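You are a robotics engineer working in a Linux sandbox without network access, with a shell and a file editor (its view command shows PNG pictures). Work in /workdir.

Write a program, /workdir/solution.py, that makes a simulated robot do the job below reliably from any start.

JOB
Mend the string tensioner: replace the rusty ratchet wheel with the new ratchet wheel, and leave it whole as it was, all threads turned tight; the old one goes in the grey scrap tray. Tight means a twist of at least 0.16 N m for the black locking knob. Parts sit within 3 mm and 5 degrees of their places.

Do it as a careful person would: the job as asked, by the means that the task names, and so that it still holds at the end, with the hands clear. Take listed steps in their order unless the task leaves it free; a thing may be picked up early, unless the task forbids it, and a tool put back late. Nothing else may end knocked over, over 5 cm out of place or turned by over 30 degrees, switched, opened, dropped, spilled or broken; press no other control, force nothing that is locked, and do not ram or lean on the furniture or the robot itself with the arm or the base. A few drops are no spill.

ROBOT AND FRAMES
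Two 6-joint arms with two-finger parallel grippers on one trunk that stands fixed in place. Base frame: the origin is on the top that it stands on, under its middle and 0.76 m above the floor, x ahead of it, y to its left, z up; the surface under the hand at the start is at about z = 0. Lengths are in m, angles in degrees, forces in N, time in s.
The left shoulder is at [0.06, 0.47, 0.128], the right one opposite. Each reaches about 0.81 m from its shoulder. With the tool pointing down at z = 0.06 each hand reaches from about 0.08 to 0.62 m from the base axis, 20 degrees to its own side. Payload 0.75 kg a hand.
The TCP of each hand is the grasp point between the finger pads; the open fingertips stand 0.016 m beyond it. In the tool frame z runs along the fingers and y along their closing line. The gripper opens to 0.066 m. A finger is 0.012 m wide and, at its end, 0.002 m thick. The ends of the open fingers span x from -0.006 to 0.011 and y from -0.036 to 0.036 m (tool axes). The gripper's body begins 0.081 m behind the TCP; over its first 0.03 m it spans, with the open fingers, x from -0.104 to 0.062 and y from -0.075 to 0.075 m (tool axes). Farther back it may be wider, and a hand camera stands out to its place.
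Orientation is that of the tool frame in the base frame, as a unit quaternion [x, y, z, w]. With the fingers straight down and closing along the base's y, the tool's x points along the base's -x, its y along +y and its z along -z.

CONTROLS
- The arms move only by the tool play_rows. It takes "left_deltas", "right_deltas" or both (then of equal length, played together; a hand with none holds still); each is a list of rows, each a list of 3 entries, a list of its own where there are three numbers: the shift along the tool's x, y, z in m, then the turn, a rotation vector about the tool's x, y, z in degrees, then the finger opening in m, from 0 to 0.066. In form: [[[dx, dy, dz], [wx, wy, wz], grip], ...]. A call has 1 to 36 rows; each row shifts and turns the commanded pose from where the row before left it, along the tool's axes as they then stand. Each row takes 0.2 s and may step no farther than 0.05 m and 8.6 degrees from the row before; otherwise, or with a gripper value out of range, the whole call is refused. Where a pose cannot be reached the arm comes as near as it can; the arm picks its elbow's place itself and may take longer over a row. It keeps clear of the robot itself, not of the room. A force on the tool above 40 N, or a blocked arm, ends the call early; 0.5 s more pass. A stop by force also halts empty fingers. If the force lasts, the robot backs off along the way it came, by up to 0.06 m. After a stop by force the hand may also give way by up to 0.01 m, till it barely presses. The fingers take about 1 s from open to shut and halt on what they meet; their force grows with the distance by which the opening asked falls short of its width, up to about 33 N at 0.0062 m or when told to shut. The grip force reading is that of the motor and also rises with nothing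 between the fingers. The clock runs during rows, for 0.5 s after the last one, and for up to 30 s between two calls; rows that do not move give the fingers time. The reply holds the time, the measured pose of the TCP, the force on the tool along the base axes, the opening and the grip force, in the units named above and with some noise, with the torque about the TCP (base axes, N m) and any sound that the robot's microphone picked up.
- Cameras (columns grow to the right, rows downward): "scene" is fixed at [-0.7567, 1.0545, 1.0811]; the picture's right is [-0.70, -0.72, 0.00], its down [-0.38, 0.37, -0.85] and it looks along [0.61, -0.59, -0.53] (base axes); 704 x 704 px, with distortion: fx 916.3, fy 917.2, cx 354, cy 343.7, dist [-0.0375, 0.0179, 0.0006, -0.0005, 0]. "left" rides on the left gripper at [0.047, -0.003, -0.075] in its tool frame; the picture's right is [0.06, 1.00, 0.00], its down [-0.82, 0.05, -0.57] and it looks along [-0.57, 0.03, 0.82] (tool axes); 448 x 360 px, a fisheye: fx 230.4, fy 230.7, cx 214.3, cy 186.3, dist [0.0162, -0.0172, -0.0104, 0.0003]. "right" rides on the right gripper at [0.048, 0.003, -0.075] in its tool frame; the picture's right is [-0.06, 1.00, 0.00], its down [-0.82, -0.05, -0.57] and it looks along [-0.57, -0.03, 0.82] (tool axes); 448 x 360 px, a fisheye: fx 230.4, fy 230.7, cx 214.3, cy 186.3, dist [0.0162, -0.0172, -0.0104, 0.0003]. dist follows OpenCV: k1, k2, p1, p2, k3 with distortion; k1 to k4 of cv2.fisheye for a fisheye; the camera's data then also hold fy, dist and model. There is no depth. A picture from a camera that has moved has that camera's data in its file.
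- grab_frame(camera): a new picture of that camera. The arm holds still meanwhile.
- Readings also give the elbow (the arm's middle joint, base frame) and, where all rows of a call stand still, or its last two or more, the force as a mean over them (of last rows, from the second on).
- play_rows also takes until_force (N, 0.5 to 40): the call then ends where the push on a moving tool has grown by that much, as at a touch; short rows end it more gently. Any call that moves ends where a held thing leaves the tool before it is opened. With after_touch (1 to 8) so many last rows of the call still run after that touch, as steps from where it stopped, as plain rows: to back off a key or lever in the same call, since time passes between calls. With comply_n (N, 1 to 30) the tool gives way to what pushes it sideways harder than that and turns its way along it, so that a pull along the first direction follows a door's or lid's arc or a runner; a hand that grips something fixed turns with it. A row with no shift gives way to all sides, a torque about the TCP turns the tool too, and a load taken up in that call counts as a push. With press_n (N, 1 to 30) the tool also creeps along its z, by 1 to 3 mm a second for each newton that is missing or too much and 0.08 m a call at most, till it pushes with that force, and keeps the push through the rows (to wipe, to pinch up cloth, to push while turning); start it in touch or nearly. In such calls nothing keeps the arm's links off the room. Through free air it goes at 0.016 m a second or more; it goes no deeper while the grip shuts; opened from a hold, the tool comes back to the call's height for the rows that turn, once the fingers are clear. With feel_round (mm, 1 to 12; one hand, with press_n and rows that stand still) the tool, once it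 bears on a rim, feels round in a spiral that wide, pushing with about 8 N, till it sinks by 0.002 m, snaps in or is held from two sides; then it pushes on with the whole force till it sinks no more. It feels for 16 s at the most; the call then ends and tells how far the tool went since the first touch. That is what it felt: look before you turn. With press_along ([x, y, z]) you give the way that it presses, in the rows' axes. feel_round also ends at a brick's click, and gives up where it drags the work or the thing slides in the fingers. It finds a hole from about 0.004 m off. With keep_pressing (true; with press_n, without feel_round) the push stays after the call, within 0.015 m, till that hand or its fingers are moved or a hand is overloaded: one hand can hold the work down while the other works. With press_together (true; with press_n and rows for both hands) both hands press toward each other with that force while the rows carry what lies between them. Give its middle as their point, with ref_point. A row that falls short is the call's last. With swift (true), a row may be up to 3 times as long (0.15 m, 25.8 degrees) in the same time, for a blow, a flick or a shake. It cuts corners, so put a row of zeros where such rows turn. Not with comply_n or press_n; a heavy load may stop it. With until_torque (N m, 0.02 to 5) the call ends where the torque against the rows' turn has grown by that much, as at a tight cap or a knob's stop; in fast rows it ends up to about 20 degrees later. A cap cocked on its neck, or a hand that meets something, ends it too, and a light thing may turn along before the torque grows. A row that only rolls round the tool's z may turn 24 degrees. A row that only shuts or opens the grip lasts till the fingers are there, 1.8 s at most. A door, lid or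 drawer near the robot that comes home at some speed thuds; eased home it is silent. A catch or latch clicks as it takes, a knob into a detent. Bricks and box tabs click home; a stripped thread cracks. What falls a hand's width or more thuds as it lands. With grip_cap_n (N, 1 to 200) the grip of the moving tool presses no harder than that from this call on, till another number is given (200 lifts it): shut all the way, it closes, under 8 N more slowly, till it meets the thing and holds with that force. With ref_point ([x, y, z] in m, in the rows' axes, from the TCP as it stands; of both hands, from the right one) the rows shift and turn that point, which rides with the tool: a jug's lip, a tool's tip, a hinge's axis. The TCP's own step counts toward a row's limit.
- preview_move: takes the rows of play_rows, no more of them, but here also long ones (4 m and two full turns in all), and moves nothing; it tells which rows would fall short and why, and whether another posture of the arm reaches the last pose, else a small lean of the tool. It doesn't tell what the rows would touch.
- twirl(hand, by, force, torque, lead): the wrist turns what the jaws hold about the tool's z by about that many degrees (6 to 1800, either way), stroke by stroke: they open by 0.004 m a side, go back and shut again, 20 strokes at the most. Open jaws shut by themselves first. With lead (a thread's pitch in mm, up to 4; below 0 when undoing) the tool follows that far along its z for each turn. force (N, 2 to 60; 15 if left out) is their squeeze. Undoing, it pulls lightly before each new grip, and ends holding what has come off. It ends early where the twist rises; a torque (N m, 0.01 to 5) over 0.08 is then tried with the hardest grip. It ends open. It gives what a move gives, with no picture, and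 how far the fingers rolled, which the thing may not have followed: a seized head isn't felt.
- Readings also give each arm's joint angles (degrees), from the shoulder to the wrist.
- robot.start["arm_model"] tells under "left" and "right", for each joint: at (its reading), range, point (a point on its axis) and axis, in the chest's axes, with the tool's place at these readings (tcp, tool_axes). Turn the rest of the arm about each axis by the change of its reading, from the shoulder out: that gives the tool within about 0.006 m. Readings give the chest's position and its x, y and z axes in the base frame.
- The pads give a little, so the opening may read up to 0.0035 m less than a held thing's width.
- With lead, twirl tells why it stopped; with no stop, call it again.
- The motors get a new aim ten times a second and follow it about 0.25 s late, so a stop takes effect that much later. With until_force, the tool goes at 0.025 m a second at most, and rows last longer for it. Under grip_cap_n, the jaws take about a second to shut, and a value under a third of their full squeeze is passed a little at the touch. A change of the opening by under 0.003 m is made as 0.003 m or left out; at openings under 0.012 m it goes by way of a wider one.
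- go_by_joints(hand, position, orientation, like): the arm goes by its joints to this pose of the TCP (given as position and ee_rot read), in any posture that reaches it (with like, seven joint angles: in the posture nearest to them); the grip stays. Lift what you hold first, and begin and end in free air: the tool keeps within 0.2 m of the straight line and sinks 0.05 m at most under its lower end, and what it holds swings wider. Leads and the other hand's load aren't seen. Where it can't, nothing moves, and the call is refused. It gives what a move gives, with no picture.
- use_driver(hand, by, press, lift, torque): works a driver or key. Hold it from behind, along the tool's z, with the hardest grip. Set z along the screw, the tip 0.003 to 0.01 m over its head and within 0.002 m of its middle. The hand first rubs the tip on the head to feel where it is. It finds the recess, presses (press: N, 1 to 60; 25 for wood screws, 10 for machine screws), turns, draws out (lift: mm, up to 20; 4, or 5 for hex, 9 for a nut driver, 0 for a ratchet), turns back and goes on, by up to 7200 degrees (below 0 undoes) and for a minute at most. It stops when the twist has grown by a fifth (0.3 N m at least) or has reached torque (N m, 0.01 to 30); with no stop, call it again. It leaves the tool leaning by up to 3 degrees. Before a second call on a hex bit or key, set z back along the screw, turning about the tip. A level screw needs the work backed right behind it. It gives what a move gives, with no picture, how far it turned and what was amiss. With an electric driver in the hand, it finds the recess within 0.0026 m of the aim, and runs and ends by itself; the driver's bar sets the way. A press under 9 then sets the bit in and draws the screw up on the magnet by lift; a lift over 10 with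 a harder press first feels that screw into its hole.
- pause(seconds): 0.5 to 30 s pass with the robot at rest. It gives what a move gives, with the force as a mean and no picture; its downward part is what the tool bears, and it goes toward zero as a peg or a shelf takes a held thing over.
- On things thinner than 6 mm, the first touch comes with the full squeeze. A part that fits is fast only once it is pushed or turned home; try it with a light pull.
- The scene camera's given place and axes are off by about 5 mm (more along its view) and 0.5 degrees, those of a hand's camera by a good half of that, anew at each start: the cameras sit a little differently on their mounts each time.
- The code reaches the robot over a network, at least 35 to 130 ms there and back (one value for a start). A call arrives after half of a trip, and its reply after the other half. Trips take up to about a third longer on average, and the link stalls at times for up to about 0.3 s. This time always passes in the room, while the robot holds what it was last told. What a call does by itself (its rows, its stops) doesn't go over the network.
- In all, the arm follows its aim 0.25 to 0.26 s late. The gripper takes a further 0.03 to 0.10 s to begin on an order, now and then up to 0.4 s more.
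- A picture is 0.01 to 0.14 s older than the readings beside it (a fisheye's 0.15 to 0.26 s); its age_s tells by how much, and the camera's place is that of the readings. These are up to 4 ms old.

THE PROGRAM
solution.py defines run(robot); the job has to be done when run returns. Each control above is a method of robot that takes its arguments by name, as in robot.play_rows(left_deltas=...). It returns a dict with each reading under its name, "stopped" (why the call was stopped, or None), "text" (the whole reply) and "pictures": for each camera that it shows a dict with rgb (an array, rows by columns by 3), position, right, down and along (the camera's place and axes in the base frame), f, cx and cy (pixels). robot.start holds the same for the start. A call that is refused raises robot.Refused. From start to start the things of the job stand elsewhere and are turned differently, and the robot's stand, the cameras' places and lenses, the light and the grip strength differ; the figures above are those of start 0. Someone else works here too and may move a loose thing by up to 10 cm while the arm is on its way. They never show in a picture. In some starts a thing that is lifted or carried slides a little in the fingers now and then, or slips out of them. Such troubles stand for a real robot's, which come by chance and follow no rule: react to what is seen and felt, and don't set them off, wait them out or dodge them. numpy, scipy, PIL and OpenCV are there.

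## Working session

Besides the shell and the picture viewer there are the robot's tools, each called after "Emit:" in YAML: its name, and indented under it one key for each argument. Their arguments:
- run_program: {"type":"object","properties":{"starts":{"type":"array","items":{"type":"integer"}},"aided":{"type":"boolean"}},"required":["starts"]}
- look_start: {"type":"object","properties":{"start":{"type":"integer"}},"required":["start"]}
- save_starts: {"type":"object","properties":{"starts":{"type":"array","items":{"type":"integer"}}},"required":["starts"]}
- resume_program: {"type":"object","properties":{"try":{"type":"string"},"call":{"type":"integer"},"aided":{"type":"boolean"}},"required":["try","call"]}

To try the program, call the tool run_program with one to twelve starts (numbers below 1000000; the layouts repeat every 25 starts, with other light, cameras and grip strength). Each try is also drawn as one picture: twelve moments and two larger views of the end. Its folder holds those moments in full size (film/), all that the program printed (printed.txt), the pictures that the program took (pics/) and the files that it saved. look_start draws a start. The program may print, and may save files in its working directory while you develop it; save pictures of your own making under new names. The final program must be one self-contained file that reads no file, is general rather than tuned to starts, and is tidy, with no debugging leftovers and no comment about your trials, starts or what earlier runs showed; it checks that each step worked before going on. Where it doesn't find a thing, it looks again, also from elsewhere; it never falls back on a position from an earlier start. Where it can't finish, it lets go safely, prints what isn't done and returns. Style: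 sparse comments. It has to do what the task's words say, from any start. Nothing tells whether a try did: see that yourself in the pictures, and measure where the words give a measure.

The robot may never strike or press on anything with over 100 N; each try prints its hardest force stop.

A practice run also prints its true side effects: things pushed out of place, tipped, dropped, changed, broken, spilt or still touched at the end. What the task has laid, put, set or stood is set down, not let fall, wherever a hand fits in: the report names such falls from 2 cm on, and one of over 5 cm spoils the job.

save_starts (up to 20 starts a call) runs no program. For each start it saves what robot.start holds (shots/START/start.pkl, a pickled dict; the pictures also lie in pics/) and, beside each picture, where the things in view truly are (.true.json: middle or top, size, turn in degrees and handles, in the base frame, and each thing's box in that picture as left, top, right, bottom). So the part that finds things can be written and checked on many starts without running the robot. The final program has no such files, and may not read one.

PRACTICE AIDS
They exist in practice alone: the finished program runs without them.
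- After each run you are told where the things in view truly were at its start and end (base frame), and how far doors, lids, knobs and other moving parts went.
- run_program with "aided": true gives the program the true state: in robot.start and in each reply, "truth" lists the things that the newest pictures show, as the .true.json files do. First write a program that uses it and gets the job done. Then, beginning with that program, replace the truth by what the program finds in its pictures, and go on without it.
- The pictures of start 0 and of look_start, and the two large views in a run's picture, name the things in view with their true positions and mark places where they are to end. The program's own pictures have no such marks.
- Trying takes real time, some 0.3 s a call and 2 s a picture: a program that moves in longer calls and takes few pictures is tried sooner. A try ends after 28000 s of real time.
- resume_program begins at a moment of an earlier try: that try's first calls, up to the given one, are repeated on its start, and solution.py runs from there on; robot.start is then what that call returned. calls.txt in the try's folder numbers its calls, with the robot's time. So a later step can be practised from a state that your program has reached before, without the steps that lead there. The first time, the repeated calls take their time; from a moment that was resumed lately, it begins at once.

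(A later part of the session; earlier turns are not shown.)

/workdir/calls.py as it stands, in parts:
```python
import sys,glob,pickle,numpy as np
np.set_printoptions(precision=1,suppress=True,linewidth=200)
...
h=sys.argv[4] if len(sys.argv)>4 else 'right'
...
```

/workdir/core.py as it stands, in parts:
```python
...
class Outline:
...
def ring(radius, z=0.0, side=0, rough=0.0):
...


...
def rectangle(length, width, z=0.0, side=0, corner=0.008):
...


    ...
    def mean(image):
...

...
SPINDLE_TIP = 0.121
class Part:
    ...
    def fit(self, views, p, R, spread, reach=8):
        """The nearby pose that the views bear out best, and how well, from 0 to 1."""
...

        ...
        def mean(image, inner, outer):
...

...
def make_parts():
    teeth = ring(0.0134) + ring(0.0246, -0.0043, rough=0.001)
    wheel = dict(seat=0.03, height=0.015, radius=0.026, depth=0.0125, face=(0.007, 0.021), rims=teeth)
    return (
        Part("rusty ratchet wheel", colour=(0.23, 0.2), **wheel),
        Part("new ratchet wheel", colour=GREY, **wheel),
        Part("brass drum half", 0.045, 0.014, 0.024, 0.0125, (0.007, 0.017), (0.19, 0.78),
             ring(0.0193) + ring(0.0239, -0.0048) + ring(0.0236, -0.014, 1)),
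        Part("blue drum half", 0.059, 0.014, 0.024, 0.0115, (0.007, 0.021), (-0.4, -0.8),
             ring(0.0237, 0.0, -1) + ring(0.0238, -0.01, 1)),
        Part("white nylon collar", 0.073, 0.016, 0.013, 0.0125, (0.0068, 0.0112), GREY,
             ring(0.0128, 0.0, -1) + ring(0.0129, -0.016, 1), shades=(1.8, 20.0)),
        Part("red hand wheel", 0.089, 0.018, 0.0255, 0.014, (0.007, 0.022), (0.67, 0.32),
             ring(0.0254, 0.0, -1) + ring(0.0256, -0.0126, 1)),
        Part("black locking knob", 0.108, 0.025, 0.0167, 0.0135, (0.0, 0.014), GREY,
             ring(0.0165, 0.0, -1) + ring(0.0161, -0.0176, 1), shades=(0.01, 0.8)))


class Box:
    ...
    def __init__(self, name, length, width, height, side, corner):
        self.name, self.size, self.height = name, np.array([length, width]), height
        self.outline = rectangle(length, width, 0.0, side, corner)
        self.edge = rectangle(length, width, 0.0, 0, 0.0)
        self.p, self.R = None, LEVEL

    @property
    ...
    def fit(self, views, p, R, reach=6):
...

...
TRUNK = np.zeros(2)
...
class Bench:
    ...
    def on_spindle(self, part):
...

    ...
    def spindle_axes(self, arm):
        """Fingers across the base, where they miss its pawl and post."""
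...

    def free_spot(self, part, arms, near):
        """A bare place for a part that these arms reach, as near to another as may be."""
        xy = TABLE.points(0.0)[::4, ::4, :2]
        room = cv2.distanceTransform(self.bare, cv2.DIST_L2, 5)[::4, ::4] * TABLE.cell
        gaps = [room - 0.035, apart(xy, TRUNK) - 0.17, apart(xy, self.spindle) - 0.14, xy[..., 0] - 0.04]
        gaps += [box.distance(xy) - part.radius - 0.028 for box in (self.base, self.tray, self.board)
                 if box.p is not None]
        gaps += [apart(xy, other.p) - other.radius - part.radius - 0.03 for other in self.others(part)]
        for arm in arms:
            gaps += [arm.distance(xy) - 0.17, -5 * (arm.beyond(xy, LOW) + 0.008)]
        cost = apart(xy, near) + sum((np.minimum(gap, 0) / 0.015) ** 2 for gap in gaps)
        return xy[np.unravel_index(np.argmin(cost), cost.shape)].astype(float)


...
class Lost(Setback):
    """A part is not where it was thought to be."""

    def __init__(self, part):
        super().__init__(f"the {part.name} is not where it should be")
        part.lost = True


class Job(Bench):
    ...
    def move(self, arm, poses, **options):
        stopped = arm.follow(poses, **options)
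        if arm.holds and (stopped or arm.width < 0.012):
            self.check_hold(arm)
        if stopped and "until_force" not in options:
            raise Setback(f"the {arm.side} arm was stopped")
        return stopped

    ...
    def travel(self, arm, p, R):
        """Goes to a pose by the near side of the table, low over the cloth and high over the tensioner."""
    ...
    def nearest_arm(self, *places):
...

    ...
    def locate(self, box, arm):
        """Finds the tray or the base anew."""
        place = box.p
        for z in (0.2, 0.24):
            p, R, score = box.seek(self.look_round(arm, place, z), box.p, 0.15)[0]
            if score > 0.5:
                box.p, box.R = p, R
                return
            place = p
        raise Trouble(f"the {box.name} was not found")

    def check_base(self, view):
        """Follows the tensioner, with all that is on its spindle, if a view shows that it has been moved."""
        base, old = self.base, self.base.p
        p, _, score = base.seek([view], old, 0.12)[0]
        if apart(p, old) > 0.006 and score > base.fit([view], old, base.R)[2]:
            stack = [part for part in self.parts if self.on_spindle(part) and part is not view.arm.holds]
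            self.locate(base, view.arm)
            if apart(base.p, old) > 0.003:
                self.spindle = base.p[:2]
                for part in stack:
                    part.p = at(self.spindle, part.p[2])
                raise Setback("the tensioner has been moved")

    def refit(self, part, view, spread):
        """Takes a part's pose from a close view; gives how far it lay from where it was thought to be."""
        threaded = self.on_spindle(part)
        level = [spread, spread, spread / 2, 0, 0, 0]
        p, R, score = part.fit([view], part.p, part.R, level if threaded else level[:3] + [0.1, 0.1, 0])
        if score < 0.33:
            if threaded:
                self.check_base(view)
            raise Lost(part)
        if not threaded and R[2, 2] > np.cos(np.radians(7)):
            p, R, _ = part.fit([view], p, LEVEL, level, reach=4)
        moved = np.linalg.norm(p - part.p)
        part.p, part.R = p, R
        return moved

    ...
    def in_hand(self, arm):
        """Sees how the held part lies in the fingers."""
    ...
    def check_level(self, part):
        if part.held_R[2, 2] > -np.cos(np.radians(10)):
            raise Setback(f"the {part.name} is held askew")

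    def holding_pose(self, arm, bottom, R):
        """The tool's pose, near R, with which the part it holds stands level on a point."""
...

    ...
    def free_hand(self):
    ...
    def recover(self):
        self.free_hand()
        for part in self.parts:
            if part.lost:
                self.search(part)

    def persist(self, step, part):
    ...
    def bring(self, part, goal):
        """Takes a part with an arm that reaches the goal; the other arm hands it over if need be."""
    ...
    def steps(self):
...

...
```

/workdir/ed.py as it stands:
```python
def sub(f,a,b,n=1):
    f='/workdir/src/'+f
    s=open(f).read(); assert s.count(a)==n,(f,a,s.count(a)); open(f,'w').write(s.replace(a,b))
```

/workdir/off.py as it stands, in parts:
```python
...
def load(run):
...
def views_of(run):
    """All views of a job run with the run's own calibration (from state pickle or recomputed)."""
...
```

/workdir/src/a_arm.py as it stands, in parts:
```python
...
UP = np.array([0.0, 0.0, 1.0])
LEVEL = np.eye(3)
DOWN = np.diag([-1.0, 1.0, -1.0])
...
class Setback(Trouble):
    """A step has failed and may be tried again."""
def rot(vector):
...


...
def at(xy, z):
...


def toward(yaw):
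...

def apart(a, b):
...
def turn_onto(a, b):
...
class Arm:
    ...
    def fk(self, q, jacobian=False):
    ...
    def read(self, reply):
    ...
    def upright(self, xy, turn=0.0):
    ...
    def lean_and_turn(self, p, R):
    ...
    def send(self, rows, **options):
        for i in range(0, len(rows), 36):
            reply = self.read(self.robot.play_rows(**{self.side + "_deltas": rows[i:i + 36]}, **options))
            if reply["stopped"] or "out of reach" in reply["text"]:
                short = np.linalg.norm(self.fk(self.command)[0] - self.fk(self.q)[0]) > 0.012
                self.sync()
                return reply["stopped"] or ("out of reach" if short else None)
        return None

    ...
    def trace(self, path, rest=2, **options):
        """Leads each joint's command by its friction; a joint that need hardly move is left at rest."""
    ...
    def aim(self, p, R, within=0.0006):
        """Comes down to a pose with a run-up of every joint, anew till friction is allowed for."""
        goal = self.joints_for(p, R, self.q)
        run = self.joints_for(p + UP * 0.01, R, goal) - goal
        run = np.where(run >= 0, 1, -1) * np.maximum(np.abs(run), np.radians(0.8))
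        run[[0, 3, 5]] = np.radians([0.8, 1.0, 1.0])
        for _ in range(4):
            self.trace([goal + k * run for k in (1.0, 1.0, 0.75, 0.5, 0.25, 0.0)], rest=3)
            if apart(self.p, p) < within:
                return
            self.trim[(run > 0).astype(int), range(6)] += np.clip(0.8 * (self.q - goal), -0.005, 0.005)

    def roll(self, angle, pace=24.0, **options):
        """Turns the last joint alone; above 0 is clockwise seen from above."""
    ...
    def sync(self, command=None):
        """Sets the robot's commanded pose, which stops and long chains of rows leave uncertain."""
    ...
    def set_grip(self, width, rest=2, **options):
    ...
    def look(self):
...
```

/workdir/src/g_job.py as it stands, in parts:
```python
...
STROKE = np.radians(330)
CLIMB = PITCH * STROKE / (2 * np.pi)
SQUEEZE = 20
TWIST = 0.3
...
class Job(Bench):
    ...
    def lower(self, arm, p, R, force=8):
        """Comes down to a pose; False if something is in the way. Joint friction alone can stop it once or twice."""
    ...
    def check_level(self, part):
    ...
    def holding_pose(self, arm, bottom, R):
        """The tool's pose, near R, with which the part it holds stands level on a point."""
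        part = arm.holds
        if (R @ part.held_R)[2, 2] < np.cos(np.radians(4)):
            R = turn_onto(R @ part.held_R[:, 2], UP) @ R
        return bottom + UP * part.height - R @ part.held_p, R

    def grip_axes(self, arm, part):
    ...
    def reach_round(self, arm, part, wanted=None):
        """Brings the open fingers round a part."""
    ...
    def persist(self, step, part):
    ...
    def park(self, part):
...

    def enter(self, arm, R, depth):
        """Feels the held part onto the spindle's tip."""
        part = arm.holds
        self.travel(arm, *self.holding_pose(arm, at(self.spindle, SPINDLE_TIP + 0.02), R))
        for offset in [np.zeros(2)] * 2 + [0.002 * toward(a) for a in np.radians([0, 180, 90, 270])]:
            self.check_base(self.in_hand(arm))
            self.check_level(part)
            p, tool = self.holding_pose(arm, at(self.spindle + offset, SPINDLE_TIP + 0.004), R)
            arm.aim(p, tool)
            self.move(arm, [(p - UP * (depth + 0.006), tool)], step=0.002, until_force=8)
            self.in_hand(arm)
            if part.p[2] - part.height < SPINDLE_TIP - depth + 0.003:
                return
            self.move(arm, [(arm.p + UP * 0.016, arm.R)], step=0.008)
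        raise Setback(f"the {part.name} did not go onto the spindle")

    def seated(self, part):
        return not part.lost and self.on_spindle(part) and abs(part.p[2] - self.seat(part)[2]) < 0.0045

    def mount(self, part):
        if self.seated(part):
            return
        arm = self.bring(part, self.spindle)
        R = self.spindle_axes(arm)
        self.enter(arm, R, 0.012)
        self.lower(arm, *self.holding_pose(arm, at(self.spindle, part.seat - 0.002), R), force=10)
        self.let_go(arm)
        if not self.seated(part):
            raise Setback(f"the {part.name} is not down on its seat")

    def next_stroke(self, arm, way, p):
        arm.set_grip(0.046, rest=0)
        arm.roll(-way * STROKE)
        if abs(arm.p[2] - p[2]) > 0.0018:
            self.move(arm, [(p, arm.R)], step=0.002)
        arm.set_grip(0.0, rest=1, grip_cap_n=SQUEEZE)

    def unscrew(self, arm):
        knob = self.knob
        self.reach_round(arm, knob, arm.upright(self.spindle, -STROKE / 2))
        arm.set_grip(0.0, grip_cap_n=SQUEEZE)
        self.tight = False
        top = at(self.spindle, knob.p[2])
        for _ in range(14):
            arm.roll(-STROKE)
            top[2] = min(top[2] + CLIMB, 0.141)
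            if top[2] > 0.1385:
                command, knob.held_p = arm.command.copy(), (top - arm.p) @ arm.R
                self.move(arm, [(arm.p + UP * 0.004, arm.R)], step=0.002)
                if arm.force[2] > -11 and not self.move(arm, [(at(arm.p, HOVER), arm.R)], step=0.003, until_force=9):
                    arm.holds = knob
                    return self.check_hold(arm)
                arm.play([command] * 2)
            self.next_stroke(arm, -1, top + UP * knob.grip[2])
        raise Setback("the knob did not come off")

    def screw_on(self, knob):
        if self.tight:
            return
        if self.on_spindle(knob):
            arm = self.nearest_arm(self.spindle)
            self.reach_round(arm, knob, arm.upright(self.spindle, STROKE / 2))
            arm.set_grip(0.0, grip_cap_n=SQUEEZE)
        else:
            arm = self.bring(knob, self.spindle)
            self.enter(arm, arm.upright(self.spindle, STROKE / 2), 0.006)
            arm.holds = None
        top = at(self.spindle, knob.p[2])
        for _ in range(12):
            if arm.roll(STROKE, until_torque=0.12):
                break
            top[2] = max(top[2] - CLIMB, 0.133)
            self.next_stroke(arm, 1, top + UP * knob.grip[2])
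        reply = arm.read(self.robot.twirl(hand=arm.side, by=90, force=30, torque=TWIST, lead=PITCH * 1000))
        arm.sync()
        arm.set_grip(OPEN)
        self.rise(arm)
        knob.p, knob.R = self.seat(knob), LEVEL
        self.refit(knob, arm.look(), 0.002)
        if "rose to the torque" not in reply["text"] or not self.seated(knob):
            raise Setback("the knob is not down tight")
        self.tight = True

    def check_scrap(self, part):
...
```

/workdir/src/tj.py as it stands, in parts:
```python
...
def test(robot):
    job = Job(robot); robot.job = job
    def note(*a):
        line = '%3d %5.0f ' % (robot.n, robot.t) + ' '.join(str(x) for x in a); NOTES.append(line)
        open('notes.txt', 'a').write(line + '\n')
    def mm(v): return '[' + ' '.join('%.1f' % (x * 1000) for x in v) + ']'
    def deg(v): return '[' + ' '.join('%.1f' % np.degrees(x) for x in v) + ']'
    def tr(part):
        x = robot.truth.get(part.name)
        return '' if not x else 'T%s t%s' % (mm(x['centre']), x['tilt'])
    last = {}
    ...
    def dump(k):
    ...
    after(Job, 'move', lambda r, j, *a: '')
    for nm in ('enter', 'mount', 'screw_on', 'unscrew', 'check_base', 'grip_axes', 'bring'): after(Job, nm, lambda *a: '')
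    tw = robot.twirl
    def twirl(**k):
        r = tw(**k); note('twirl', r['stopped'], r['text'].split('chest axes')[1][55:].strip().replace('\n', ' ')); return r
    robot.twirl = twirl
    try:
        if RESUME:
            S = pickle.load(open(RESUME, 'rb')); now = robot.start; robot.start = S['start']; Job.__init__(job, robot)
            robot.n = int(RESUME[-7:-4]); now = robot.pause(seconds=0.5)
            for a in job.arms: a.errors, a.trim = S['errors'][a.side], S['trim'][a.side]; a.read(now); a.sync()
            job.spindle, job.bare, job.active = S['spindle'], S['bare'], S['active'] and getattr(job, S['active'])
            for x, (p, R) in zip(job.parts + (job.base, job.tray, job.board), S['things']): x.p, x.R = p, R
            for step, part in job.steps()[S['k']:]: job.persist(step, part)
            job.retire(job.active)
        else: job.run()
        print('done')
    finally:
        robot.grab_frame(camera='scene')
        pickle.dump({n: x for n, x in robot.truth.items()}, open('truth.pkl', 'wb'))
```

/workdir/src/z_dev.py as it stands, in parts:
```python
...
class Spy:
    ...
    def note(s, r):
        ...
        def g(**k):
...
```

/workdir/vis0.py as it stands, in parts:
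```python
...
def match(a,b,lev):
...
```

```bash
cd /workdir && cat > an36.py <<'E'
from off import *
import re,collections
res=collections.defaultdict(list)
for run in ('018_start17','018_start30','018_start11','018_start24'):
    arms,V,st,log=views_of(run)
    P={p.name[:9]:p for p in make_parts()};byn={v.n:v for v in V}
    for l in open(f'runs/{run}/notes.txt'):
        m=re.match(r'\s*(\d+)\s+\d+ in_hand (.{9}) .* held \[(.*?)\] tilt \[(.*?)\].* t(\d+)',l)
        if not m: continue
        v=byn[int(m[1])];part=P[m[2]];o=[]
        for t in (-0.2,0,0.2):
            p,R,q=part.fit([v],v.tool_p+v.tool_R@(part.grip+np.array(m[3].split(),float)/1000),v.tool_R@rot([0,t,0])@DOWN,[0.003,0.001,0.002,0.01,0.1,0])
            o+=[np.degrees((v.tool_R.T@R)[0,2]),q]
        res[m[2]].append(o+[np.degrees(np.hypot(*v.tool_R[2,:2])),int(m[5])])
for k,a in res.items():
    a=np.array(a);a=a[(a[:,6]<1.5)&(a[:,7]<=1)]
    print(k,len(a),'mean',a.mean(0)[:6],'sd',a.std(0)[[0,2,4]])
E
python3 an36.py
```

```text
black loc 16 mean [ 7.2   0.75 -0.78  0.76 -6.16  0.75] sd [1.41 1.25 1.21]
red hand  12 mean [-0.13  0.76 -0.32  0.76 -0.54  0.76] sd [0.54 0.52 0.51]
white nyl 11 mean [ 0.15  0.81 -0.21  0.81 -0.61  0.8 ] sd [0.74 0.76 0.76]
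blue drum 14 mean [-0.59  0.81 -0.81  0.81 -1.06  0.81] sd [0.77 0.75 0.75]
brass dru 12 mean [ 0.57  0.6  -0.33  0.61 -0.71  0.61] sd [1.4  0.79 1.15]
rusty rat 4 mean [2.83 0.66 1.38 0.67 0.48 0.66] sd [0.46 0.91 0.89]
new ratch 4 mean [ 3.51  0.54  0.93  0.56 -0.56  0.56] sd [1.47 1.12 0.57]
```

```bash
cd /workdir && cat > an37.py <<'E'
from off import *
import re,collections
D=[]
for run in ('018_start17','018_start30','018_start11','018_start24','017_start4','017_start2'):
    arms,V,st,log=views_of(run);byn={v.n:v for v in V}
    for l in open(f'runs/{run}/notes.txt'):
        m=re.match(r'\s*(\d+)\s+\d+ in_hand black.* held \[(.*?)\] tilt \[(.*?)\].* t(\d+)',l)
        if m: D.append((run[4:],byn[int(m[1])],np.array(m[2].split(),float)/1000,int(m[4])))
pickle.dump(D,open('v/K.pkl','wb'))
part=make_parts()[-1];base=part.outline
for r,z in((0.0165,0),(0.016,0),(0.0155,0),(0.0165,-0.001)):
    part.outline=base+ring(r,z,1);A=[]
    for run,v,h,T in D:
        o=[]
        for t in (-0.15,0,0.15):
            p,R,q=part.fit([v],v.tool_p+v.tool_R@(part.grip+h),v.tool_R@rot([0,t,0])@DOWN,[0.003,0.001,0.002,0.01,0.1,0])
            o+=[np.degrees((v.tool_R.T@R)[0,2]),q]
        A.append(o+[np.degrees(np.hypot(*v.tool_R[2,:2])),T])
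    a=np.array(A);g=a[(a[:,6]<1.5)&(a[:,7]<=1)]
    print(r,z,len(g),'mean',g.mean(0)[:6],'sd',g.std(0)[[0,2,4]])
    if r==0.016: print(' | '.join('%.0f,%.0f,%.0f (%.0f) T%d'%(*x[[0,2,4,6]],x[7]) for x in a if x[6]>1.5 or x[7]>1))
E
python3 an37.py
```

```text
0.0165 0 21 mean [-1.16  0.73 -1.97  0.74 -2.12  0.74] sd [3.04 0.75 0.74]
0.016 0 21 mean [-0.25  0.74 -0.4   0.74 -0.52  0.74] sd [0.75 0.74 0.75]
2,2,0 (0) T2 | 2,2,2 (0) T3 | 3,3,3 (1) T3 | 3,3,3 (0) T4 | 4,4,4 (0) T4 | 4,4,4 (1) T5 | 5,5,5 (1) T5 | 5,5,5 (1) T7 | 7,6,6 (1) T7 | -1,-1,-1 (7) T7 | 5,5,5 (7) T1 | 5,5,5 (6) T1 | 10,10,-11 (6) T4 | 10,10,9 (6) T4 | 9,9,-12 (21) T11 | 2,1,1 (1) T3 | 2,2,2 (1) T3 | 1,1,1 (0) T2
0.0155 0 21 mean [1.53 0.73 1.26 0.73 1.12 0.73] sd [0.62 0.73 0.74]
0.0165 -0.001 21 mean [-2.09  0.73 -3.24  0.74 -3.4   0.74] sd [3.64 0.75 0.75]
```

```bash
cd /workdir && python3 - <<'E'
import re,glob,pickle,numpy as np
np.set_printoptions(precision=1,suppress=True,linewidth=200)
for run in ('018_start17','018_start30','018_start11','018_start24','017_start4','017_start2'):
    S=pickle.load(open(sorted(glob.glob(f'runs/{run}/state_*.pkl'))[0],'rb'));sp=S['spindle']*1000
    st,log=pickle.load(open(f'runs/{run}/log.pkl','rb'))
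    o=[];prev='';aim=''
    for l in open(f'runs/{run}/notes.txt'):
        m=re.match(r'\s*(\d+)\s+\d+ in_hand (.{4}).* \[(.*?)\] held .* T\[(.*?)\] t(\d+)',l)
        if 'aim off' in l: prev='aim';aim=l.split('off')[1].strip()
        if m and prev=='aim':
            prev='';p=np.array(m[3].split(),float);T=np.array(m[4].split(),float)
            o.append('%s%s %s z%.0f'%(m[2],log[int(m[1])-1][1]['camera'][0].upper(),p[:2]-sp,T[2]))
    print(run,' | '.join(o))
E
```

```text
018_start17 new R [-0.3 -1.2] z115 | brasR [-0.5 -0.7] z115 | blueR [ 0.  -0.3] z116 | whitR [1.  0.2] z116 | red R [-0.2 -1. ] z116 | blacR [ 0.7 -0.6] z128
018_start30 new L [ 0.4 -0.1] z111 | brasR [ 1.6 -0.5] z116 | blueR [-0.8 -0.3] z114 | whitR [ 0.9 -0.7] z115 | red R [ 1.  -0.4] z118 | blacR [0.4 0.3] z128
018_start11 new L [ 0.4 -0.5] z114 | brasR [ 0.2 -0.5] z112 | blueR [ 2.  -2.4] z128 | blueR [-0.6 -1.1] z112 | whitR [ 1.3 -0.5] z117 | red R [ 0.2 -1.2] z116 | blacR [0.6 1.1] z128
018_start24 new R [1.7 0.8] z116 | brasR [1.9 0.3] z115 | blueR [1.9 0.3] z116 | whitR [ 1.6 -0.1] z128 | whitR [1.8 0.7] z119 | red R [ 1.7 -1.3] z118 | blacR [1.6 1.2] z133 | blacR [0. 1.] z131 | blacR [2.8 1.2] z133 | blacR [-1.3  1.3] z134 | blacR [0.3 3.7] z132 | blacR [-1.1 -0.5] z132 | blacR [-0.2 -0.4] z133 | blacR [-0.8  1.5] z134 | blacR [-0.6  1. ] z131 | blacR [-0.3  1.3] z128
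017_start4 new L [ 0.8 -1.4] z115 | brasL [ 1.3 -2. ] z115 | blueL [ 0.7 -1.8] z114 | whitL [1.1 0.7] z125 | whitL [ 1.5 -1.9] z115 | red L [ 1.2 -1. ] z116 | blacL [-1.2 -0.4] z128
017_start2 new L [-0.5 -0.7] z115 | brasR [ 0.2 -1.9] z113 | blueR [-0.7 -1.4] z113 | whitR [ 1.5 -2. ] z115 | red R [ 0.8 -1.5] z115 | blacR [ 1.2 -0.7] z128
```

```bash
cd /workdir && python3 - <<'E'
from ed import sub
G='g_job.py'
sub('e_things.py',"ring(0.0165, 0.0, -1) + ring(0.0161, -0.0176, 1)","ring(0.0165, 0.0, -1) + ring(0.0159, 0.0, 1) + ring(0.0161, -0.0176, 1)")
sub('e_things.py',"""        self.edge = rectangle(length, width, 0.0, 0, 0.0)
        self.p, self.R = None, LEVEL
""","""        self.edge = rectangle(length, width, 0.0, 0, 0.0)
        self.p, self.R, self.lost = None, LEVEL, False
""")
sub('a_arm.py','''                short = np.linalg.norm(self.fk(self.command)[0] - self.fk(self.q)[0]) > 0.012
                self.sync()
                return reply["stopped"] or ("out of reach" if short else None)
''','''                self.sync()
                return reply["stopped"] or "out of reach"
''')
sub(G,'''        if stopped and "until_force" not in options:
''','''        if stopped and "until_force" not in options and np.linalg.norm(arm.p - poses[-1][0]) > 0.012:
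''')
s=open('/workdir/src/g_job.py').read()
a=s.index('    def check_base');b=s.index('    def refit')
s=s[:a]+'''    def check_base(self, view):
        if self.base.fit([view], self.base.p, self.base.R)[2] < 0.4:
            raise Lost(self.base)

    def follow_base(self):
        """Finds the tensioner anew, with all that is on its spindle."""
        old, stack = self.base.p, [part for part in self.parts if self.on_spindle(part)]
        self.locate(self.base, self.nearest_arm(old))
        if apart(self.base.p, old) > 0.003:
            self.spindle = self.base.p[:2]
            for part in stack:
                part.p = at(self.spindle, part.p[2])

'''+s[b:]
open('/workdir/src/g_job.py','w').write(s)
sub(G,'''    """A part is not where it was thought to be."""

    def __init__(self, part):
        super().__init__(f"the {part.name} is not where it should be")
        part.lost = True
''','''    """A thing is not where it was thought to be."""

    def __init__(self, thing):
        super().__init__(f"the {thing.name} is not where it should be")
        thing.lost = True
''')
sub(G,"                box.p, box.R = p, R\n","                box.p, box.R, box.lost = p, R, False\n")
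sub(G,'''        self.free_hand()
        for part in self.parts:
''','''        self.free_hand()
        if self.base.lost:
            self.follow_base()
        for part in self.parts:
''')
sub(G,"np.radians(10))","np.radians(14))")
sub('f_bench.py',"apart(xy, TRUNK) - 0.17, apart(xy, self.spindle) - 0.14, xy[..., 0] - 0.04]","apart(xy, TRUNK) - 0.18, apart(xy, self.spindle) - 0.14, xy[..., 0] - 0.06]")
sub('tj.py',"            for step, part in job.steps()[S['k']:]","            if 'experiment' in globals(): return experiment(job, robot, note, mm, tr)\n            for step, part in job.steps()[S['k']:]")
E
cat > src/x1.py <<'E'

RESUME='/workdir/runs/018_start24/state_375.pkl'
def experiment(job, robot, note, mm, tr):
    knob=job.knob
    arm=job.bring(knob, job.spindle)
    R=job.spindle_axes(arm)
    job.travel(arm, *job.holding_pose(arm, at(job.spindle, SPINDLE_TIP + 0.02), R))
    centre=job.spindle+[0.0012,0.0004]
    for how in ('push','feel','roll'):
        for off in ([0.0012,0],[0,0.0015],[-0.002,0],[0,-0.003]):
            job.in_hand(arm)
            p, tool = job.holding_pose(arm, at(centre + off, SPINDLE_TIP + 0.004), R)
            arm.aim(p, tool)
            if how=='push':
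                job.move(arm, [(p - UP * 0.025, tool)], step=0.002, until_force=16)
            else:
                job.move(arm, [(p - UP * 0.004, tool)], step=0.002)
                rows=[[[0,0,0],[0,0,-8 if how=='roll' else 0],0.0]]*(12 if how=='roll' else 4)
                if how=='roll': rows+=[[[0,0,0],[0,0,8],0.0]]*12
                r=arm.read(robot.play_rows(right_deltas=rows, press_n=8, **({'feel_round':4} if how=='feel' else {})))
                note('   ', r['stopped'], r['text'].split('chest axes')[1][55:].strip().replace('\n',' '), [l for l in r['text'].splitlines() if 'feel' in l or 'felt' in l or 'press' in l])
                arm.sync()
            job.in_hand(arm)
            note('RESULT', how, off, tr(knob))
            job.move(arm, [(arm.p + UP * 0.02, arm.R)], step=0.008)
E
cat > mk.sh <<'E'
#!/bin/bash
cd /workdir; cat src/[a-h]_*.py $(for t in "$@"; do echo src/$t.py; done) src/z_dev.py > solution.py; cat src/[a-h]_*.py > core.py; python3 -c "import solution"
E
./mk.sh tj x1; ls runs/018_start24/state_37*
```

```text
runs/018_start24/state_375.pkl
```

Emit:
resume_program:
  try: "018_start24"
  call: 375
  aided: true

```text
start 24: the program ran to its end; ended at 657 s after 0 calls; force stops 0; side effects: none; picture: runs/019_start24/film.png
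truly, at the start (base frame, m): tensioner base middle [0.169, -0.111, 0.061], turned -83.0 degrees; new ratchet wheel middle [0.223, 0.224, 0.016], turned -82.0 degrees; brass drum half middle [0.169, -0.111, 0.052], turned -83.0 degrees; blue drum half middle [0.169, -0.111, 0.066], turned -83.0 degrees; white nylon collar middle [0.169, -0.111, 0.081], turned -83.0 degrees; red hand wheel middle [0.169, -0.111, 0.098], turned -83.0 degrees; black locking knob middle [0.169, -0.111, 0.12], turned -83.0 degrees; rusty ratchet wheel middle [0.169, -0.111, 0.038], turned -83.0 degrees; winder scrap top [0.289, -0.325, 0.004], turned -80.0 degrees; string hook middle [0.403, 0.603, 0.006], turned 96.0 degrees; grey scrap tray middle [0.289, -0.325, 0.016], turned -80.0 degrees; stringing awl middle [0.396, 0.667, 0.006], turned 70.0 degrees; purple racket string middle [0.64, 0.457, 0.001]; torn-off packet strip middle [0.614, 0.664, 0.0], its own corners [[0.663, 0.64, 0.0], [0.669, 0.658, 0.0], [0.565, 0.688, 0.0], [0.56, 0.67, 0.0]], 100% lying open; spare part board middle [0.223, 0.224, 0.01], turned -82.0 degrees; clipper lever middle [0.508, 0.772, 0.013], turned to -0.0 degrees (shut 0.0, open 16.0)
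truly, at the end (base frame, m): tensioner base middle [0.169, -0.111, 0.061], turned -83.0 degrees; new ratchet wheel middle [0.17, -0.111, 0.038], turned -122.0 degrees; brass drum half middle [0.17, -0.111, 0.052], turned -92.0 degrees; blue drum half middle [0.17, -0.111, 0.066], turned -83.0 degrees; red hand wheel middle [0.17, -0.111, 0.098], turned -82.0 degrees; black locking knob middle [0.119, -0.255, 0.013], turned -95.0 degrees; spare part board middle [0.223, 0.225, 0.01], turned -82.0 degrees; grey scrap tray middle [0.29, -0.33, 0.016], turned -80.0 degrees; tensioner leaflet middle [0.511, -0.106, 0.133], turned -88.0 degrees; string hook middle [0.403, 0.603, 0.006], turned 96.0 degrees; stringing awl middle [0.396, 0.667, 0.006], turned 70.0 degrees
truly, parts that move: clipper lever turns from 0 (shut) to 16 (open) degrees: -0 at the start, -0 to -0 on the way, -0 at the end
KeyError: 'left' ['run', 'test', '__init__', '__init__']
```

```bash
cd /workdir && python3 - <<'E'
from ed import sub
sub('tj.py',"    job = Job(robot); robot.job = job\n","    if RESUME: S = pickle.load(open(RESUME, 'rb')); robot.start = S['start']\n    job = Job(robot); robot.job = job\n")
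sub('tj.py',"            S = pickle.load(open(RESUME, 'rb')); now = robot.start; robot.start = S['start']; Job.__init__(job, robot)\n","")
E
./mk.sh tj x1
```

```text
(no output)
```

Emit:
resume_program:
  try: "018_start24"
  call: 375
  aided: true

```text
start 24: the program ran to its end; ended at 872 s after 120 calls; force stops 0; side effects: winder knob is still touched; picture: runs/020_start24/film.png
truly, at the start (base frame, m): tensioner base middle [0.169, -0.111, 0.061], turned -83.0 degrees; new ratchet wheel middle [0.223, 0.224, 0.016], turned -82.0 degrees; brass drum half middle [0.169, -0.111, 0.052], turned -83.0 degrees; blue drum half middle [0.169, -0.111, 0.066], turned -83.0 degrees; white nylon collar middle [0.169, -0.111, 0.081], turned -83.0 degrees; red hand wheel middle [0.169, -0.111, 0.098], turned -83.0 degrees; black locking knob middle [0.169, -0.111, 0.12], turned -83.0 degrees; rusty ratchet wheel middle [0.169, -0.111, 0.038], turned -83.0 degrees; winder scrap top [0.289, -0.325, 0.004], turned -80.0 degrees; string hook middle [0.403, 0.603, 0.006], turned 96.0 degrees; grey scrap tray middle [0.289, -0.325, 0.016], turned -80.0 degrees; stringing awl middle [0.396, 0.667, 0.006], turned 70.0 degrees; purple racket string middle [0.64, 0.457, 0.001]; torn-off packet strip middle [0.614, 0.664, 0.0], its own corners [[0.663, 0.64, 0.0], [0.669, 0.658, 0.0], [0.565, 0.688, 0.0], [0.56, 0.67, 0.0]], 100% lying open; spare part board middle [0.223, 0.224, 0.01], turned -82.0 degrees; clipper lever middle [0.508, 0.772, 0.013], turned to -0.0 degrees (shut 0.0, open 16.0)
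truly, at the end (base frame, m): tensioner base middle [0.17, -0.111, 0.061], turned -83.0 degrees; new ratchet wheel middle [0.17, -0.111, 0.038], turned -122.0 degrees; brass drum half middle [0.17, -0.111, 0.052], turned -92.0 degrees; blue drum half middle [0.17, -0.111, 0.066], turned -83.0 degrees; red hand wheel middle [0.169, -0.111, 0.098], turned -82.0 degrees; black locking knob middle [0.166, -0.112, 0.152], turned -44.0 degrees; rusty ratchet wheel middle [0.29, -0.328, 0.012], turned -171.0 degrees; winder scrap top [0.29, -0.33, 0.004], turned -80.0 degrees; spare part board middle [0.223, 0.225, 0.01], turned -82.0 degrees; grey scrap tray middle [0.29, -0.33, 0.016], turned -80.0 degrees; tensioner leaflet middle [0.511, -0.106, 0.133], turned -88.0 degrees; string hook middle [0.403, 0.603, 0.006], turned 96.0 degrees; stringing awl middle [0.396, 0.667, 0.006], turned 70.0 degrees
truly, parts that move: clipper lever turns from 0 (shut) to 16 (open) degrees: -0 at the start, -0 to -0 on the way, -0 at the end
```

```bash
cd /workdir; grep -E -B3 "RESULT" runs/020*/notes.txt | grep -v "^--" | grep -v "aim off" | cut -c1-260
```

```text
393   682 send in row 9 (he force on the tool changed [172.2 -109.0 147.7] F [-0. -0.  4.]
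395   684 in_hand black loc [173.0 -109.4 146.8] held [0.1 0.5 -1.6] tilt [-5.5 -0.1] w 32.7 F [ 0. -0.  6.] q 0.80 T[173.0 -112.0 134.0] t5
395   684 RESULT push [0.0012, 0] T[173.0 -112.0 134.0] t5
403   698 send in row 10 the force on the tool change [170.9 -103.0 143.9] F [-0.  1.  6.]
405   700 in_hand black loc [171.7 -100.9 145.6] held [-2.1 0.5 -3.9] tilt [-19.0 -0.5] w 32.4 F [-0.  0.  6.] q 0.83 T[172.0 -105.0 133.0] t12
405   700 RESULT push [0, 0.0015] T[172.0 -105.0 133.0] t12
411   710 send in row 11 the force on the tool change [170.6 -104.8 142.8] F [-0.  0.  4.]
413   712 in_hand black loc [170.9 -101.0 145.5] held [-4.4 0.5 -4.2] tilt [-28.8 -0.7] w 32.1 F [-0.  0.  6.] q 0.82 T[172.0 -104.0 133.0] t8
413   712 RESULT push [-0.002, 0] T[172.0 -104.0 133.0] t8
418   720 send in row 10 the force on the tool change [172.6 -110.7 142.1] F [0. 0. 5.]
420   721 in_hand black loc [173.2 -107.2 146.1] held [-5.1 0.5 -4.3] tilt [-31.6 -1.0] w 32.1 F [-0.  0.  6.] q 0.82 T[174.0 -109.0 133.0] t1
420   721 RESULT push [0, -0.003] T[174.0 -109.0 133.0] t1
428   747     None  []
430   748 in_hand black loc [164.7 -56.9 95.8] held [-8.2 -0.5 -5.5] tilt [-37.1 -1.2] w 32.1 F [1. 1. 4.] q 0.37 T[164.0 -59.0 82.0] t25
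430   748 RESULT feel [0.0012, 0] T[164.0 -59.0 82.0] t25
435   764     None  []
438   766 in_hand black loc [163.0 -45.4 107.0] held [-10.3 -0.2 -3.9] tilt [-44.7 -0.9] w 32.1 F [-0. -1.  7.] q 0.12 T[162.0 -46.0 94.0] t9
438   766 RESULT feel [0, 0.0015] T[162.0 -46.0 94.0] t9
443   782     None  []
446   784 in_hand black loc [163.7 -53.3 113.5] held [-15.2 -0.1 0.5] tilt [-44.7 -0.9] w 32.1 F [-1. -0.  4.] q 0.28 T[164.0 -61.0 99.0] t12
446   784 RESULT feel [-0.002, 0] T[164.0 -61.0 99.0] t12
452   802     None  []
454   802 in_hand black loc [164.6 -59.2 114.6] held [-13.1 -0.3 -2.0] tilt [-44.6 -1.0] w 32.1 F [-1. -0.  4.] q 0.40 T[165.0 -64.0 100.0] t14
454   802 RESULT feel [0, -0.003] T[165.0 -64.0 100.0] t14
459   811     None 1.0]] []
461   812 in_hand black loc [147.2 -109.1 139.4] held [-11.8 -0.4 -4.7] tilt [-44.3 -1.1] w 32.1 F [0. 2. 2.] q 0.51 T[157.0 -104.0 130.0] t67
461   812 RESULT roll [0.0012, 0] T[157.0 -104.0 130.0] t67
469   830     None 1.0]] []
471   831 in_hand black loc [146.7 -107.8 137.5] held [-11.9 -0.3 -4.7] tilt [-44.3 -1.3] w 32.1 F [ 1. -0.  3.] q 0.46 T[157.0 -102.0 129.0] t67
471   831 RESULT roll [0, 0.0015] T[157.0 -102.0 129.0] t67
479   848     None 1.0]] []
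482   850 in_hand black loc [141.8 -116.2 134.1] held [-12.4 -0.3 -3.7] tilt [-44.3 -1.2] w 32.1 F [-1. -1.  5.] q 0.31 T[152.0 -113.0 126.0] t71
482   850 RESULT roll [-0.002, 0] T[152.0 -113.0 126.0] t71
491   869     None 1.0]] []
493   870 in_hand black loc [155.2 -116.5 143.9] held [-13.2 -0.9 -6.7] tilt [-43.3 -1.6] w 32.4 F [ 0. -3.  7.] q 0.41 T[166.0 -112.0 134.0] t66
493   870 RESULT roll [0, -0.003] T[166.0 -112.0 134.0] t66
```

```bash
cd /workdir && python3 - <<'E'
import re,glob,pickle,numpy as np
np.set_printoptions(precision=1,suppress=True,linewidth=200)
for run in ('018_start17','018_start30','018_start11','018_start24','017_start4','017_start2'):
    S=pickle.load(open(sorted(glob.glob(f'runs/{run}/state_*.pkl'))[0],'rb'));sp=S['spindle']*1000
    st,log=pickle.load(open(f'runs/{run}/log.pkl','rb'))
    Tb=np.mean([x['centre'][:2] for _,_,r in log[250:] for x in r.get('truth',[]) if x['name'] in('tensioner base','new ratchet wheel') and x['centre'][2]<0.07 and x['centre'][2]>0.03],0)*1000
    o={}
    for l in open(f'runs/{run}/notes.txt'):
        m=re.match(r'\s*(\d+)\s+\d+ (in_hand|refit) (.{4}).*? \[(.*?)\] .* T\[(.*?)\] t(\d+)',l)
        if m:
            p=np.array(m[4].split(),float);T=np.array(m[5].split(),float)
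            if np.linalg.norm(T[:2]-Tb)<6 and int(m[6])<3 and T[2]>30:
                key=m[2][:2]+('K' if m[3]=='blac' else '')+log[int(m[1])-1][1]['camera'][0].upper()
                o.setdefault(key,[]).append(p[:2]-T[:2]-(sp-Tb))
    print(run,' | '.join('%s n%d %s sd %s'%(k,len(v),np.mean(v,0),np.std(v,0)) for k,v in sorted(o.items()) if len(v)>1))
E
python3 calls.py 020_start24 12 20 | cut -c1-120; grep -A3 "aim off" runs/018_start{11,30}/notes.txt | grep -E "aim|send" | cut -c22-120 | head -24
```

```text
018_start17 inKR n2 [ 0.9 -0.6] sd [0.2 0. ] | inR n10 [-0.2  0.4] sd [0.3 0.3] | reKR n3 [0.6 0.1] sd [0.4 0.2] | reR n15 [0.5 0.1] sd [0.3 0.3]
018_start30 inKR n2 [0.2 0.3] sd [0.2 0.4] | inL n2 [0.2 0.4] sd [0.2 0. ] | inR n8 [-0.9  0. ] sd [0.2 0.2] | reKR n3 [0.3 0.6] sd [0.2 0.5] | reR n14 [-0.2 -0.3] sd [0.3 0.3]
018_start11 inKR n2 [0.7 1.3] sd [0.  0.3] | inR n10 [-0.5  0.3] sd [0.4 0.3] | reKR n4 [0.3 1.4] sd [0.8 0.5] | reR n14 [-0.1  0.2] sd [0.3 0.3]
018_start24 inKR n9 [0.  1.4] sd [0.3 0.6] | inR n12 [0.2 0.2] sd [0.3 0.5] | reKR n3 [-0.1  1.3] sd [0.1 0.9] | reR n18 [0.2 0. ] sd [0.3 0.3]
017_start4 inKL n2 [-1.2 -0.6] sd [0.  0.2] | inL n10 [ 0.5 -0.8] sd [0.3 0.3] | reKL n3 [-0.1 -0.6] sd [0.1 0.4] | reL n13 [ 0.3 -0.8] sd [0.4 0.5] | reR n12 [ 0.2 -1. ] sd [0.3 0.5]
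017_start2 inKR n2 [1.1 0.1] sd [0.  0.2] | inR n8 [ 0.  -0.7] sd [0.3 0.2] | reKR n3 [0.8 0.6] sd [0.7 0.1] | reR n14 [ 0.2 -0.6] sd [0.4 0.7]
12 play_ 5 dz -33.6  t 672.8 [ 121.3 -256.    52. ] [ 0.7 -0.9 -6.7] w 32.7 
13 play_ 12 dz -112.1  t 675.9 [ 170.8 -111.6  171.7] [-3.4 -7.7 -4.1] w 32.7 
14 go_by 0 dz 0.0 {'hand': 'right', 'like': [73.1, 4.0, 0.0, 95.9, -0.5, 80.3, -22.0]} t 676.7 [ 172.3 -110.2  170.9] [-
15 pic
16 play_ 9 dz 21.7  t 679.2 [ 174.  -109.9  154.4] [0.  1.  2.9] w 32.7 
17 play_ 16 dz 25.0 {'until_force': 16} t 681.5 [ 174.2 -111.3  149.1] [-1.3 -7.8 -3.9] w 32.7 stopped in row 9 (right h
18 go_by 0 dz 0.0 {'hand': 'right', 'like': [72.6, 5.1, 0.0, 99.0, -0.4, 76.2, -22.4]} t 682.3 [ 174.7 -111.1  149. ] [-
19 play_ 4 dz 0.0  t 683.7 [ 174.7 -111.1  149. ] [-0.1  0.2  5.9] w 32.7 
20 pic
s.txt:210   379 aim off [0.2 0.4 -2.5]
s.txt-214   388 send in row 18 he force on the tool changed [239.8 0.5 52.0] F [-1.  2.  7.]
s.txt:248   453 aim off [-1.2 0.8 -0.1]
s.txt-252   460 send in row 15 the force on the tool change [239.7 6.0 60.9] F [-0. -2.  8.]
s.txt:281   516 aim off [1.5 -0.7 -2.8]
s.txt-283   518 send in row 4 (he force on the tool changed [242.5 4.6 139.4] F [ 1. -1.  7.]
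s.txt:300   552 aim off [-0.5 1.0 2.9]
s.txt-302   555 send in row 10 the force on the tool change [239.9 5.8 124.4] F [0. 1. 5.]
s.txt:330   609 aim off [0.5 0.2 4.1]
s.txt-334   614 send in row 3 (he force on the tool changed [240.5 4.9 125.5] F [1. 0. 3.]
s.txt:363   668 aim off [-0.4 -0.1 -0.4]
s.txt-365   672 send in row 11 the force on the tool change [240.4 3.5 128.7] F [0. 0. 6.]
s.txt:395   732 aim off [-0.3 0.0 1.0]
s.txt-397   736 send in row 9 (he force on the tool changed [240.7 5.0 141.0] F [-0. -1.  8.]
s.txt:198   352 aim off [-0.2 -0.2 -1.2]
s.txt-202   360 send in row 17 he force on the tool changed [216.1 -48.3 49.6] F [-1.  2.  8.]
s.txt-205   364 send in row 4 (e force on the tool changed  [215.8 -48.5 47.1] F [-0.  2.  8.]
s.txt:225   400 aim off [0.5 0.0 0.4]
s.txt-229   405 send in row 3 (he force on the tool changed [224.6 -42.9 124.5] F [0. 0. 7.]
s.txt:259   461 aim off [-1.1 0.9 0.1]
s.txt:288   517 aim off [0.0 -0.1 1.0]
s.txt:308   550 aim off [0.1 -0.0 1.0]
s.txt-312   555 send in row 3 (he force on the tool changed [222.9 -44.0 128.3] F [-0.  0.  7.]
s.txt:341   612 aim off [0.3 0.0 -0.0]
```

```bash
cd /workdir && python3 - <<'E'
import re,glob,pickle,numpy as np
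np.set_printoptions(precision=1,suppress=True,linewidth=200)
H={'blac':12.5,'red ':9,'whit':8,'blue':7,'bras':7,'rust':7.5,'new ':7.5}
for run in sorted(glob.glob('runs/01[78]*')):
    S=pickle.load(open(sorted(glob.glob(f'{run}/state_*.pkl'))[0],'rb'));sp=S['spindle']*1000
    o={}
    for l in open(f'{run}/notes.txt'):
        m=re.match(r'\s*(\d+)\s+\d+ (in_hand|refit) (.{4}).*? \[(.*?)\] .* T\[(.*?)\] t(\d+)',l)
        if m:
            p=np.array(m[4].split(),float);T=np.array(m[5].split(),float)
            if np.linalg.norm(p[:2]-sp)<6 and int(m[6])<3:
                o.setdefault(m[2][:2]+' '+m[3],[]).append(p[2]-T[2]-H[m[3]])
    print(run[5:],' | '.join('%s %.1f'%(k,np.mean(v)) for k,v in sorted(o.items())))
E
```

```text
017_start17 re blac 1.7 | re blue 0.1 | re bras 0.6 | re red  0.8 | re rust -0.7 | re whit 0.8
017_start2 in blac 0.7 | in blue 1.3 | in bras 0.7 | in red  1.5 | in whit 1.1 | re blac 2.2 | re blue 1.5 | re bras -0.5 | re new  -0.5 | re red  0.9 | re rust -0.1 | re whit 2.0
017_start24 in new  1.6 | re blac 1.6 | re blue -0.0 | re bras 0.4 | re new  2.7 | re red  0.2 | re rust -1.4 | re whit 0.6
017_start4 in blac 1.0 | in blue 0.6 | in bras 0.6 | in red  0.5 | in whit 0.8 | re blac 1.4 | re blue 0.2 | re bras 0.4 | re new  1.7 | re red  1.0 | re rust 0.4 | re whit 1.5
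018_start11 in blac 0.7 | in blue 0.5 | in bras 1.2 | in new  -0.2 | in red  0.2 | in whit 0.1 | re blac 1.6 | re blue 0.1 | re bras 0.1 | re new  -0.9 | re red  0.4 | re rust -0.2 | re whit 0.4
018_start17 in blac 0.3 | in blue -0.0 | in bras 0.2 | in new  1.4 | in red  0.2 | in whit -0.3 | re blac 1.3 | re blue -0.6 | re bras -0.2 | re new  1.0 | re red  0.0 | re rust -0.8 | re whit 0.4
018_start24 in blac 0.8 | in blue 0.2 | in bras 0.2 | in new  -0.6 | in red  0.4 | in whit -0.4 | re blac 1.0 | re blue -0.1 | re bras -0.2 | re new  -2.6 | re red  0.1 | re rust -1.2 | re whit 0.6
018_start30 in blac 0.6 | in blue 0.2 | in bras -0.0 | in new  3.1 | in red  -0.4 | in whit -0.1 | re blac 1.4 | re blue -0.5 | re bras 0.2 | re new  0.2 | re red  0.1 | re rust -1.0 | re whit 0.9
018_start4 in new  2.4 | re blac 1.1 | re blue -0.3 | re bras 0.1 | re red  0.9 | re rust -0.3 | re whit 1.9
018_start5 in new  1.0 | re blac 2.2 | re blue -0.6 | re bras 0.2 | re red  0.5 | re rust -0.6 | re whit 0.8
```

```bash
cd /workdir && python3 - <<'E'
from ed import sub
G='g_job.py'
sub(G,"SQUEEZE = 20","SQUEEZE = 30")
sub('a_arm.py',"""        for _ in range(4):
            self.trace([goal""","""        for _ in range(7):
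            self.trace([goal""")
sub(G,'''        if (R @ part.held_R)[2, 2] < np.cos(np.radians(4)):
            R = turn_onto(R @ part.held_R[:, 2], UP) @ R
        return bottom + UP * part.height - R @ part.held_p, R
''','''        if (R @ part.held_R)[2, 2] < np.cos(np.radians(3)):
            R = turn_onto(R @ part.held_R[:, 2], UP) @ R
        return bottom - R @ (part.held_p - part.height * part.held_R[:, 2]), R
''')
s=open('/workdir/src/g_job.py').read()
a=s.index('    def enter');b=s.index('    def seated')
s=s[:a]+'''    def enter(self, arm, depth):
        """Feels the held part onto the spindle's tip."""
        part, R = arm.holds, self.spindle_axes(arm)
        self.travel(arm, *self.holding_pose(arm, at(self.spindle, SPINDLE_TIP + 0.02), R))
        for offset in [np.zeros(2)] * 3 + [0.0012 * toward(a) for a in np.radians([0, 180, 90, 270])]:
            self.check_base(self.in_hand(arm))
            self.check_level(part)
            p, tool = self.holding_pose(arm, at(self.spindle + offset, SPINDLE_TIP + 0.004), R)
            arm.aim(p, tool)
            for _ in range(2):
                self.move(arm, [(at(arm.p, p[2] - depth - 0.008), tool)], step=0.002, until_force=8)
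                self.in_hand(arm)
                bottom = part.p - part.height * part.R[:, 2]
                if bottom[2] < SPINDLE_TIP - depth + 0.003 and apart(bottom, self.spindle) < 0.004:
                    return
                if bottom[2] > SPINDLE_TIP:
                    break
            self.move(arm, [(at(arm.p, p[2] + 0.012), arm.R)], step=0.008)
        raise Setback(f"the {part.name} did not go onto the spindle")

'''+s[b:]
a=s.index('    def next_stroke');b=s.index('    def unscrew')
s=s[:a]+'''    def next_stroke(self, arm, way, top):
        arm.set_grip(0.046, rest=0)
        arm.roll(-way * STROKE)
        p = top + UP * self.knob.grip[2]
        if abs(arm.p[2] - p[2]) > 0.0018 or arm.R[2, 2] > -np.cos(np.radians(2)):
            self.move(arm, [(p, turn_onto(arm.R[:, 2], -UP) @ arm.R)], step=0.002)
        arm.set_grip(0.0, rest=1, grip_cap_n=SQUEEZE)

'''+s[b:]
open('/workdir/src/g_job.py','w').write(s)
sub(G,"self.next_stroke(arm, -1, top + UP * knob.grip[2])","self.next_stroke(arm, -1, top)")
sub(G,"self.next_stroke(arm, 1, top + UP * knob.grip[2])","self.next_stroke(arm, 1, top)")
sub(G,'''        R = self.spindle_axes(arm)
        self.enter(arm, R, 0.012)
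        self.lower(arm, *self.holding_pose(arm, at(self.spindle, part.seat - 0.002), R), force=10)
''','''        self.enter(arm, 0.012)
        self.lower(arm, *self.holding_pose(arm, at(self.spindle, part.seat - 0.002), self.spindle_axes(arm)), force=10)
''')
sub(G,"            self.enter(arm, arm.upright(self.spindle, STROKE / 2), 0.006)\n","            self.enter(arm, 0.006)\n")
sub(G,'''            if arm.roll(STROKE, until_torque=0.12):
                break
            top[2] = max(top[2] - CLIMB, 0.133)
''','''            stroke = STROKE / 2 + arm.lean_and_turn(arm.p, arm.R)[1]
            if arm.roll(stroke, until_torque=0.12):
                break
            top[2] = max(top[2] - CLIMB * stroke / STROKE, 0.133)
''')
sub(G,'''        if "rose to the torque" not in reply["text"] or not self.seated(knob):
            raise Setback("the knob is not down tight")
        self.tight = True
''','''        if "rose to the torque" not in reply["text"]:
            raise Setback("the knob is not tight yet")
        if not self.seated(knob):
            self.park(knob)
            raise Setback("the knob jammed above its seat")
        self.tight = True
''')
E
cat > src/x1.py <<'E'

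RESUME='/workdir/runs/018_start24/state_375.pkl'
def experiment(job, robot, note, mm, tr):
    knob=job.knob
    job.persist(job.screw_on, knob)
    arm=job.right
    def yaw():
        arm.look(); return robot.truth['black locking knob']['yaw']
    note('YAW', yaw())
    job.reach_round(arm, knob, arm.upright(job.spindle, 0))
    for by,t in ((-30,0.16),(-30,0.2),(-30,0.25),(-30,0.3),(90,0.3),(60,0.4),(60,0.5),(60,0.7),(60,1.0)):
        r=arm.read(robot.twirl(hand='right', by=by, force=30, torque=t))
        note('TW', by, t, 'yaw', yaw(), [l for l in r['text'].splitlines() if 'sound' in l or 'heard' in l or 'crack' in l])
E
./mk.sh tj x1
```

```text
(no output)
```

Emit:
resume_program:
  try: "018_start24"
  call: 375
  aided: true

```text
start 24: the program ran to its end; ended at 1028 s after 104 calls; force stops 0; side effects: none; picture: runs/021_start24/film.png
truly, at the start (base frame, m): tensioner base middle [0.169, -0.111, 0.061], turned -83.0 degrees; new ratchet wheel middle [0.223, 0.224, 0.016], turned -82.0 degrees; brass drum half middle [0.169, -0.111, 0.052], turned -83.0 degrees; blue drum half middle [0.169, -0.111, 0.066], turned -83.0 degrees; white nylon collar middle [0.169, -0.111, 0.081], turned -83.0 degrees; red hand wheel middle [0.169, -0.111, 0.098], turned -83.0 degrees; black locking knob middle [0.169, -0.111, 0.12], turned -83.0 degrees; rusty ratchet wheel middle [0.169, -0.111, 0.038], turned -83.0 degrees; winder scrap top [0.289, -0.325, 0.004], turned -80.0 degrees; string hook middle [0.403, 0.603, 0.006], turned 96.0 degrees; grey scrap tray middle [0.289, -0.325, 0.016], turned -80.0 degrees; stringing awl middle [0.396, 0.667, 0.006], turned 70.0 degrees; purple racket string middle [0.64, 0.457, 0.001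]; torn-off packet strip middle [0.614, 0.664, 0.0], its own corners [[0.663, 0.64, 0.0], [0.669, 0.658, 0.0], [0.565, 0.688, 0.0], [0.56, 0.67, 0.0]], 100% lying open; spare part board middle [0.223, 0.224, 0.01], turned -82.0 degrees; clipper lever middle [0.508, 0.772, 0.013], turned to -0.0 degrees (shut 0.0, open 16.0)
truly, at the end (base frame, m): tensioner base middle [0.169, -0.111, 0.061], turned -83.0 degrees; new ratchet wheel middle [0.17, -0.111, 0.038], turned -122.0 degrees; brass drum half middle [0.17, -0.111, 0.052], turned -93.0 degrees; blue drum half middle [0.17, -0.111, 0.066], turned -83.0 degrees; red hand wheel middle [0.17, -0.11, 0.098], turned -172.0 degrees; black locking knob middle [0.169, -0.111, 0.12], turned -69.0 degrees; rusty ratchet wheel middle [0.29, -0.328, 0.012], turned -171.0 degrees; winder scrap top [0.29, -0.33, 0.004], turned -80.0 degrees; spare part board middle [0.223, 0.225, 0.01], turned -82.0 degrees; grey scrap tray middle [0.29, -0.33, 0.016], turned -80.0 degrees; tensioner leaflet middle [0.511, -0.106, 0.133], turned -88.0 degrees; string hook middle [0.403, 0.603, 0.006], turned 96.0 degrees; stringing awl middle [0.396, 0.667, 0.006], turned 70.0 degrees
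truly, parts that move: clipper lever turns from 0 (shut) to 16 (open) degrees: -0 at the start, -0 to -0 on the way, -0 at the end
```

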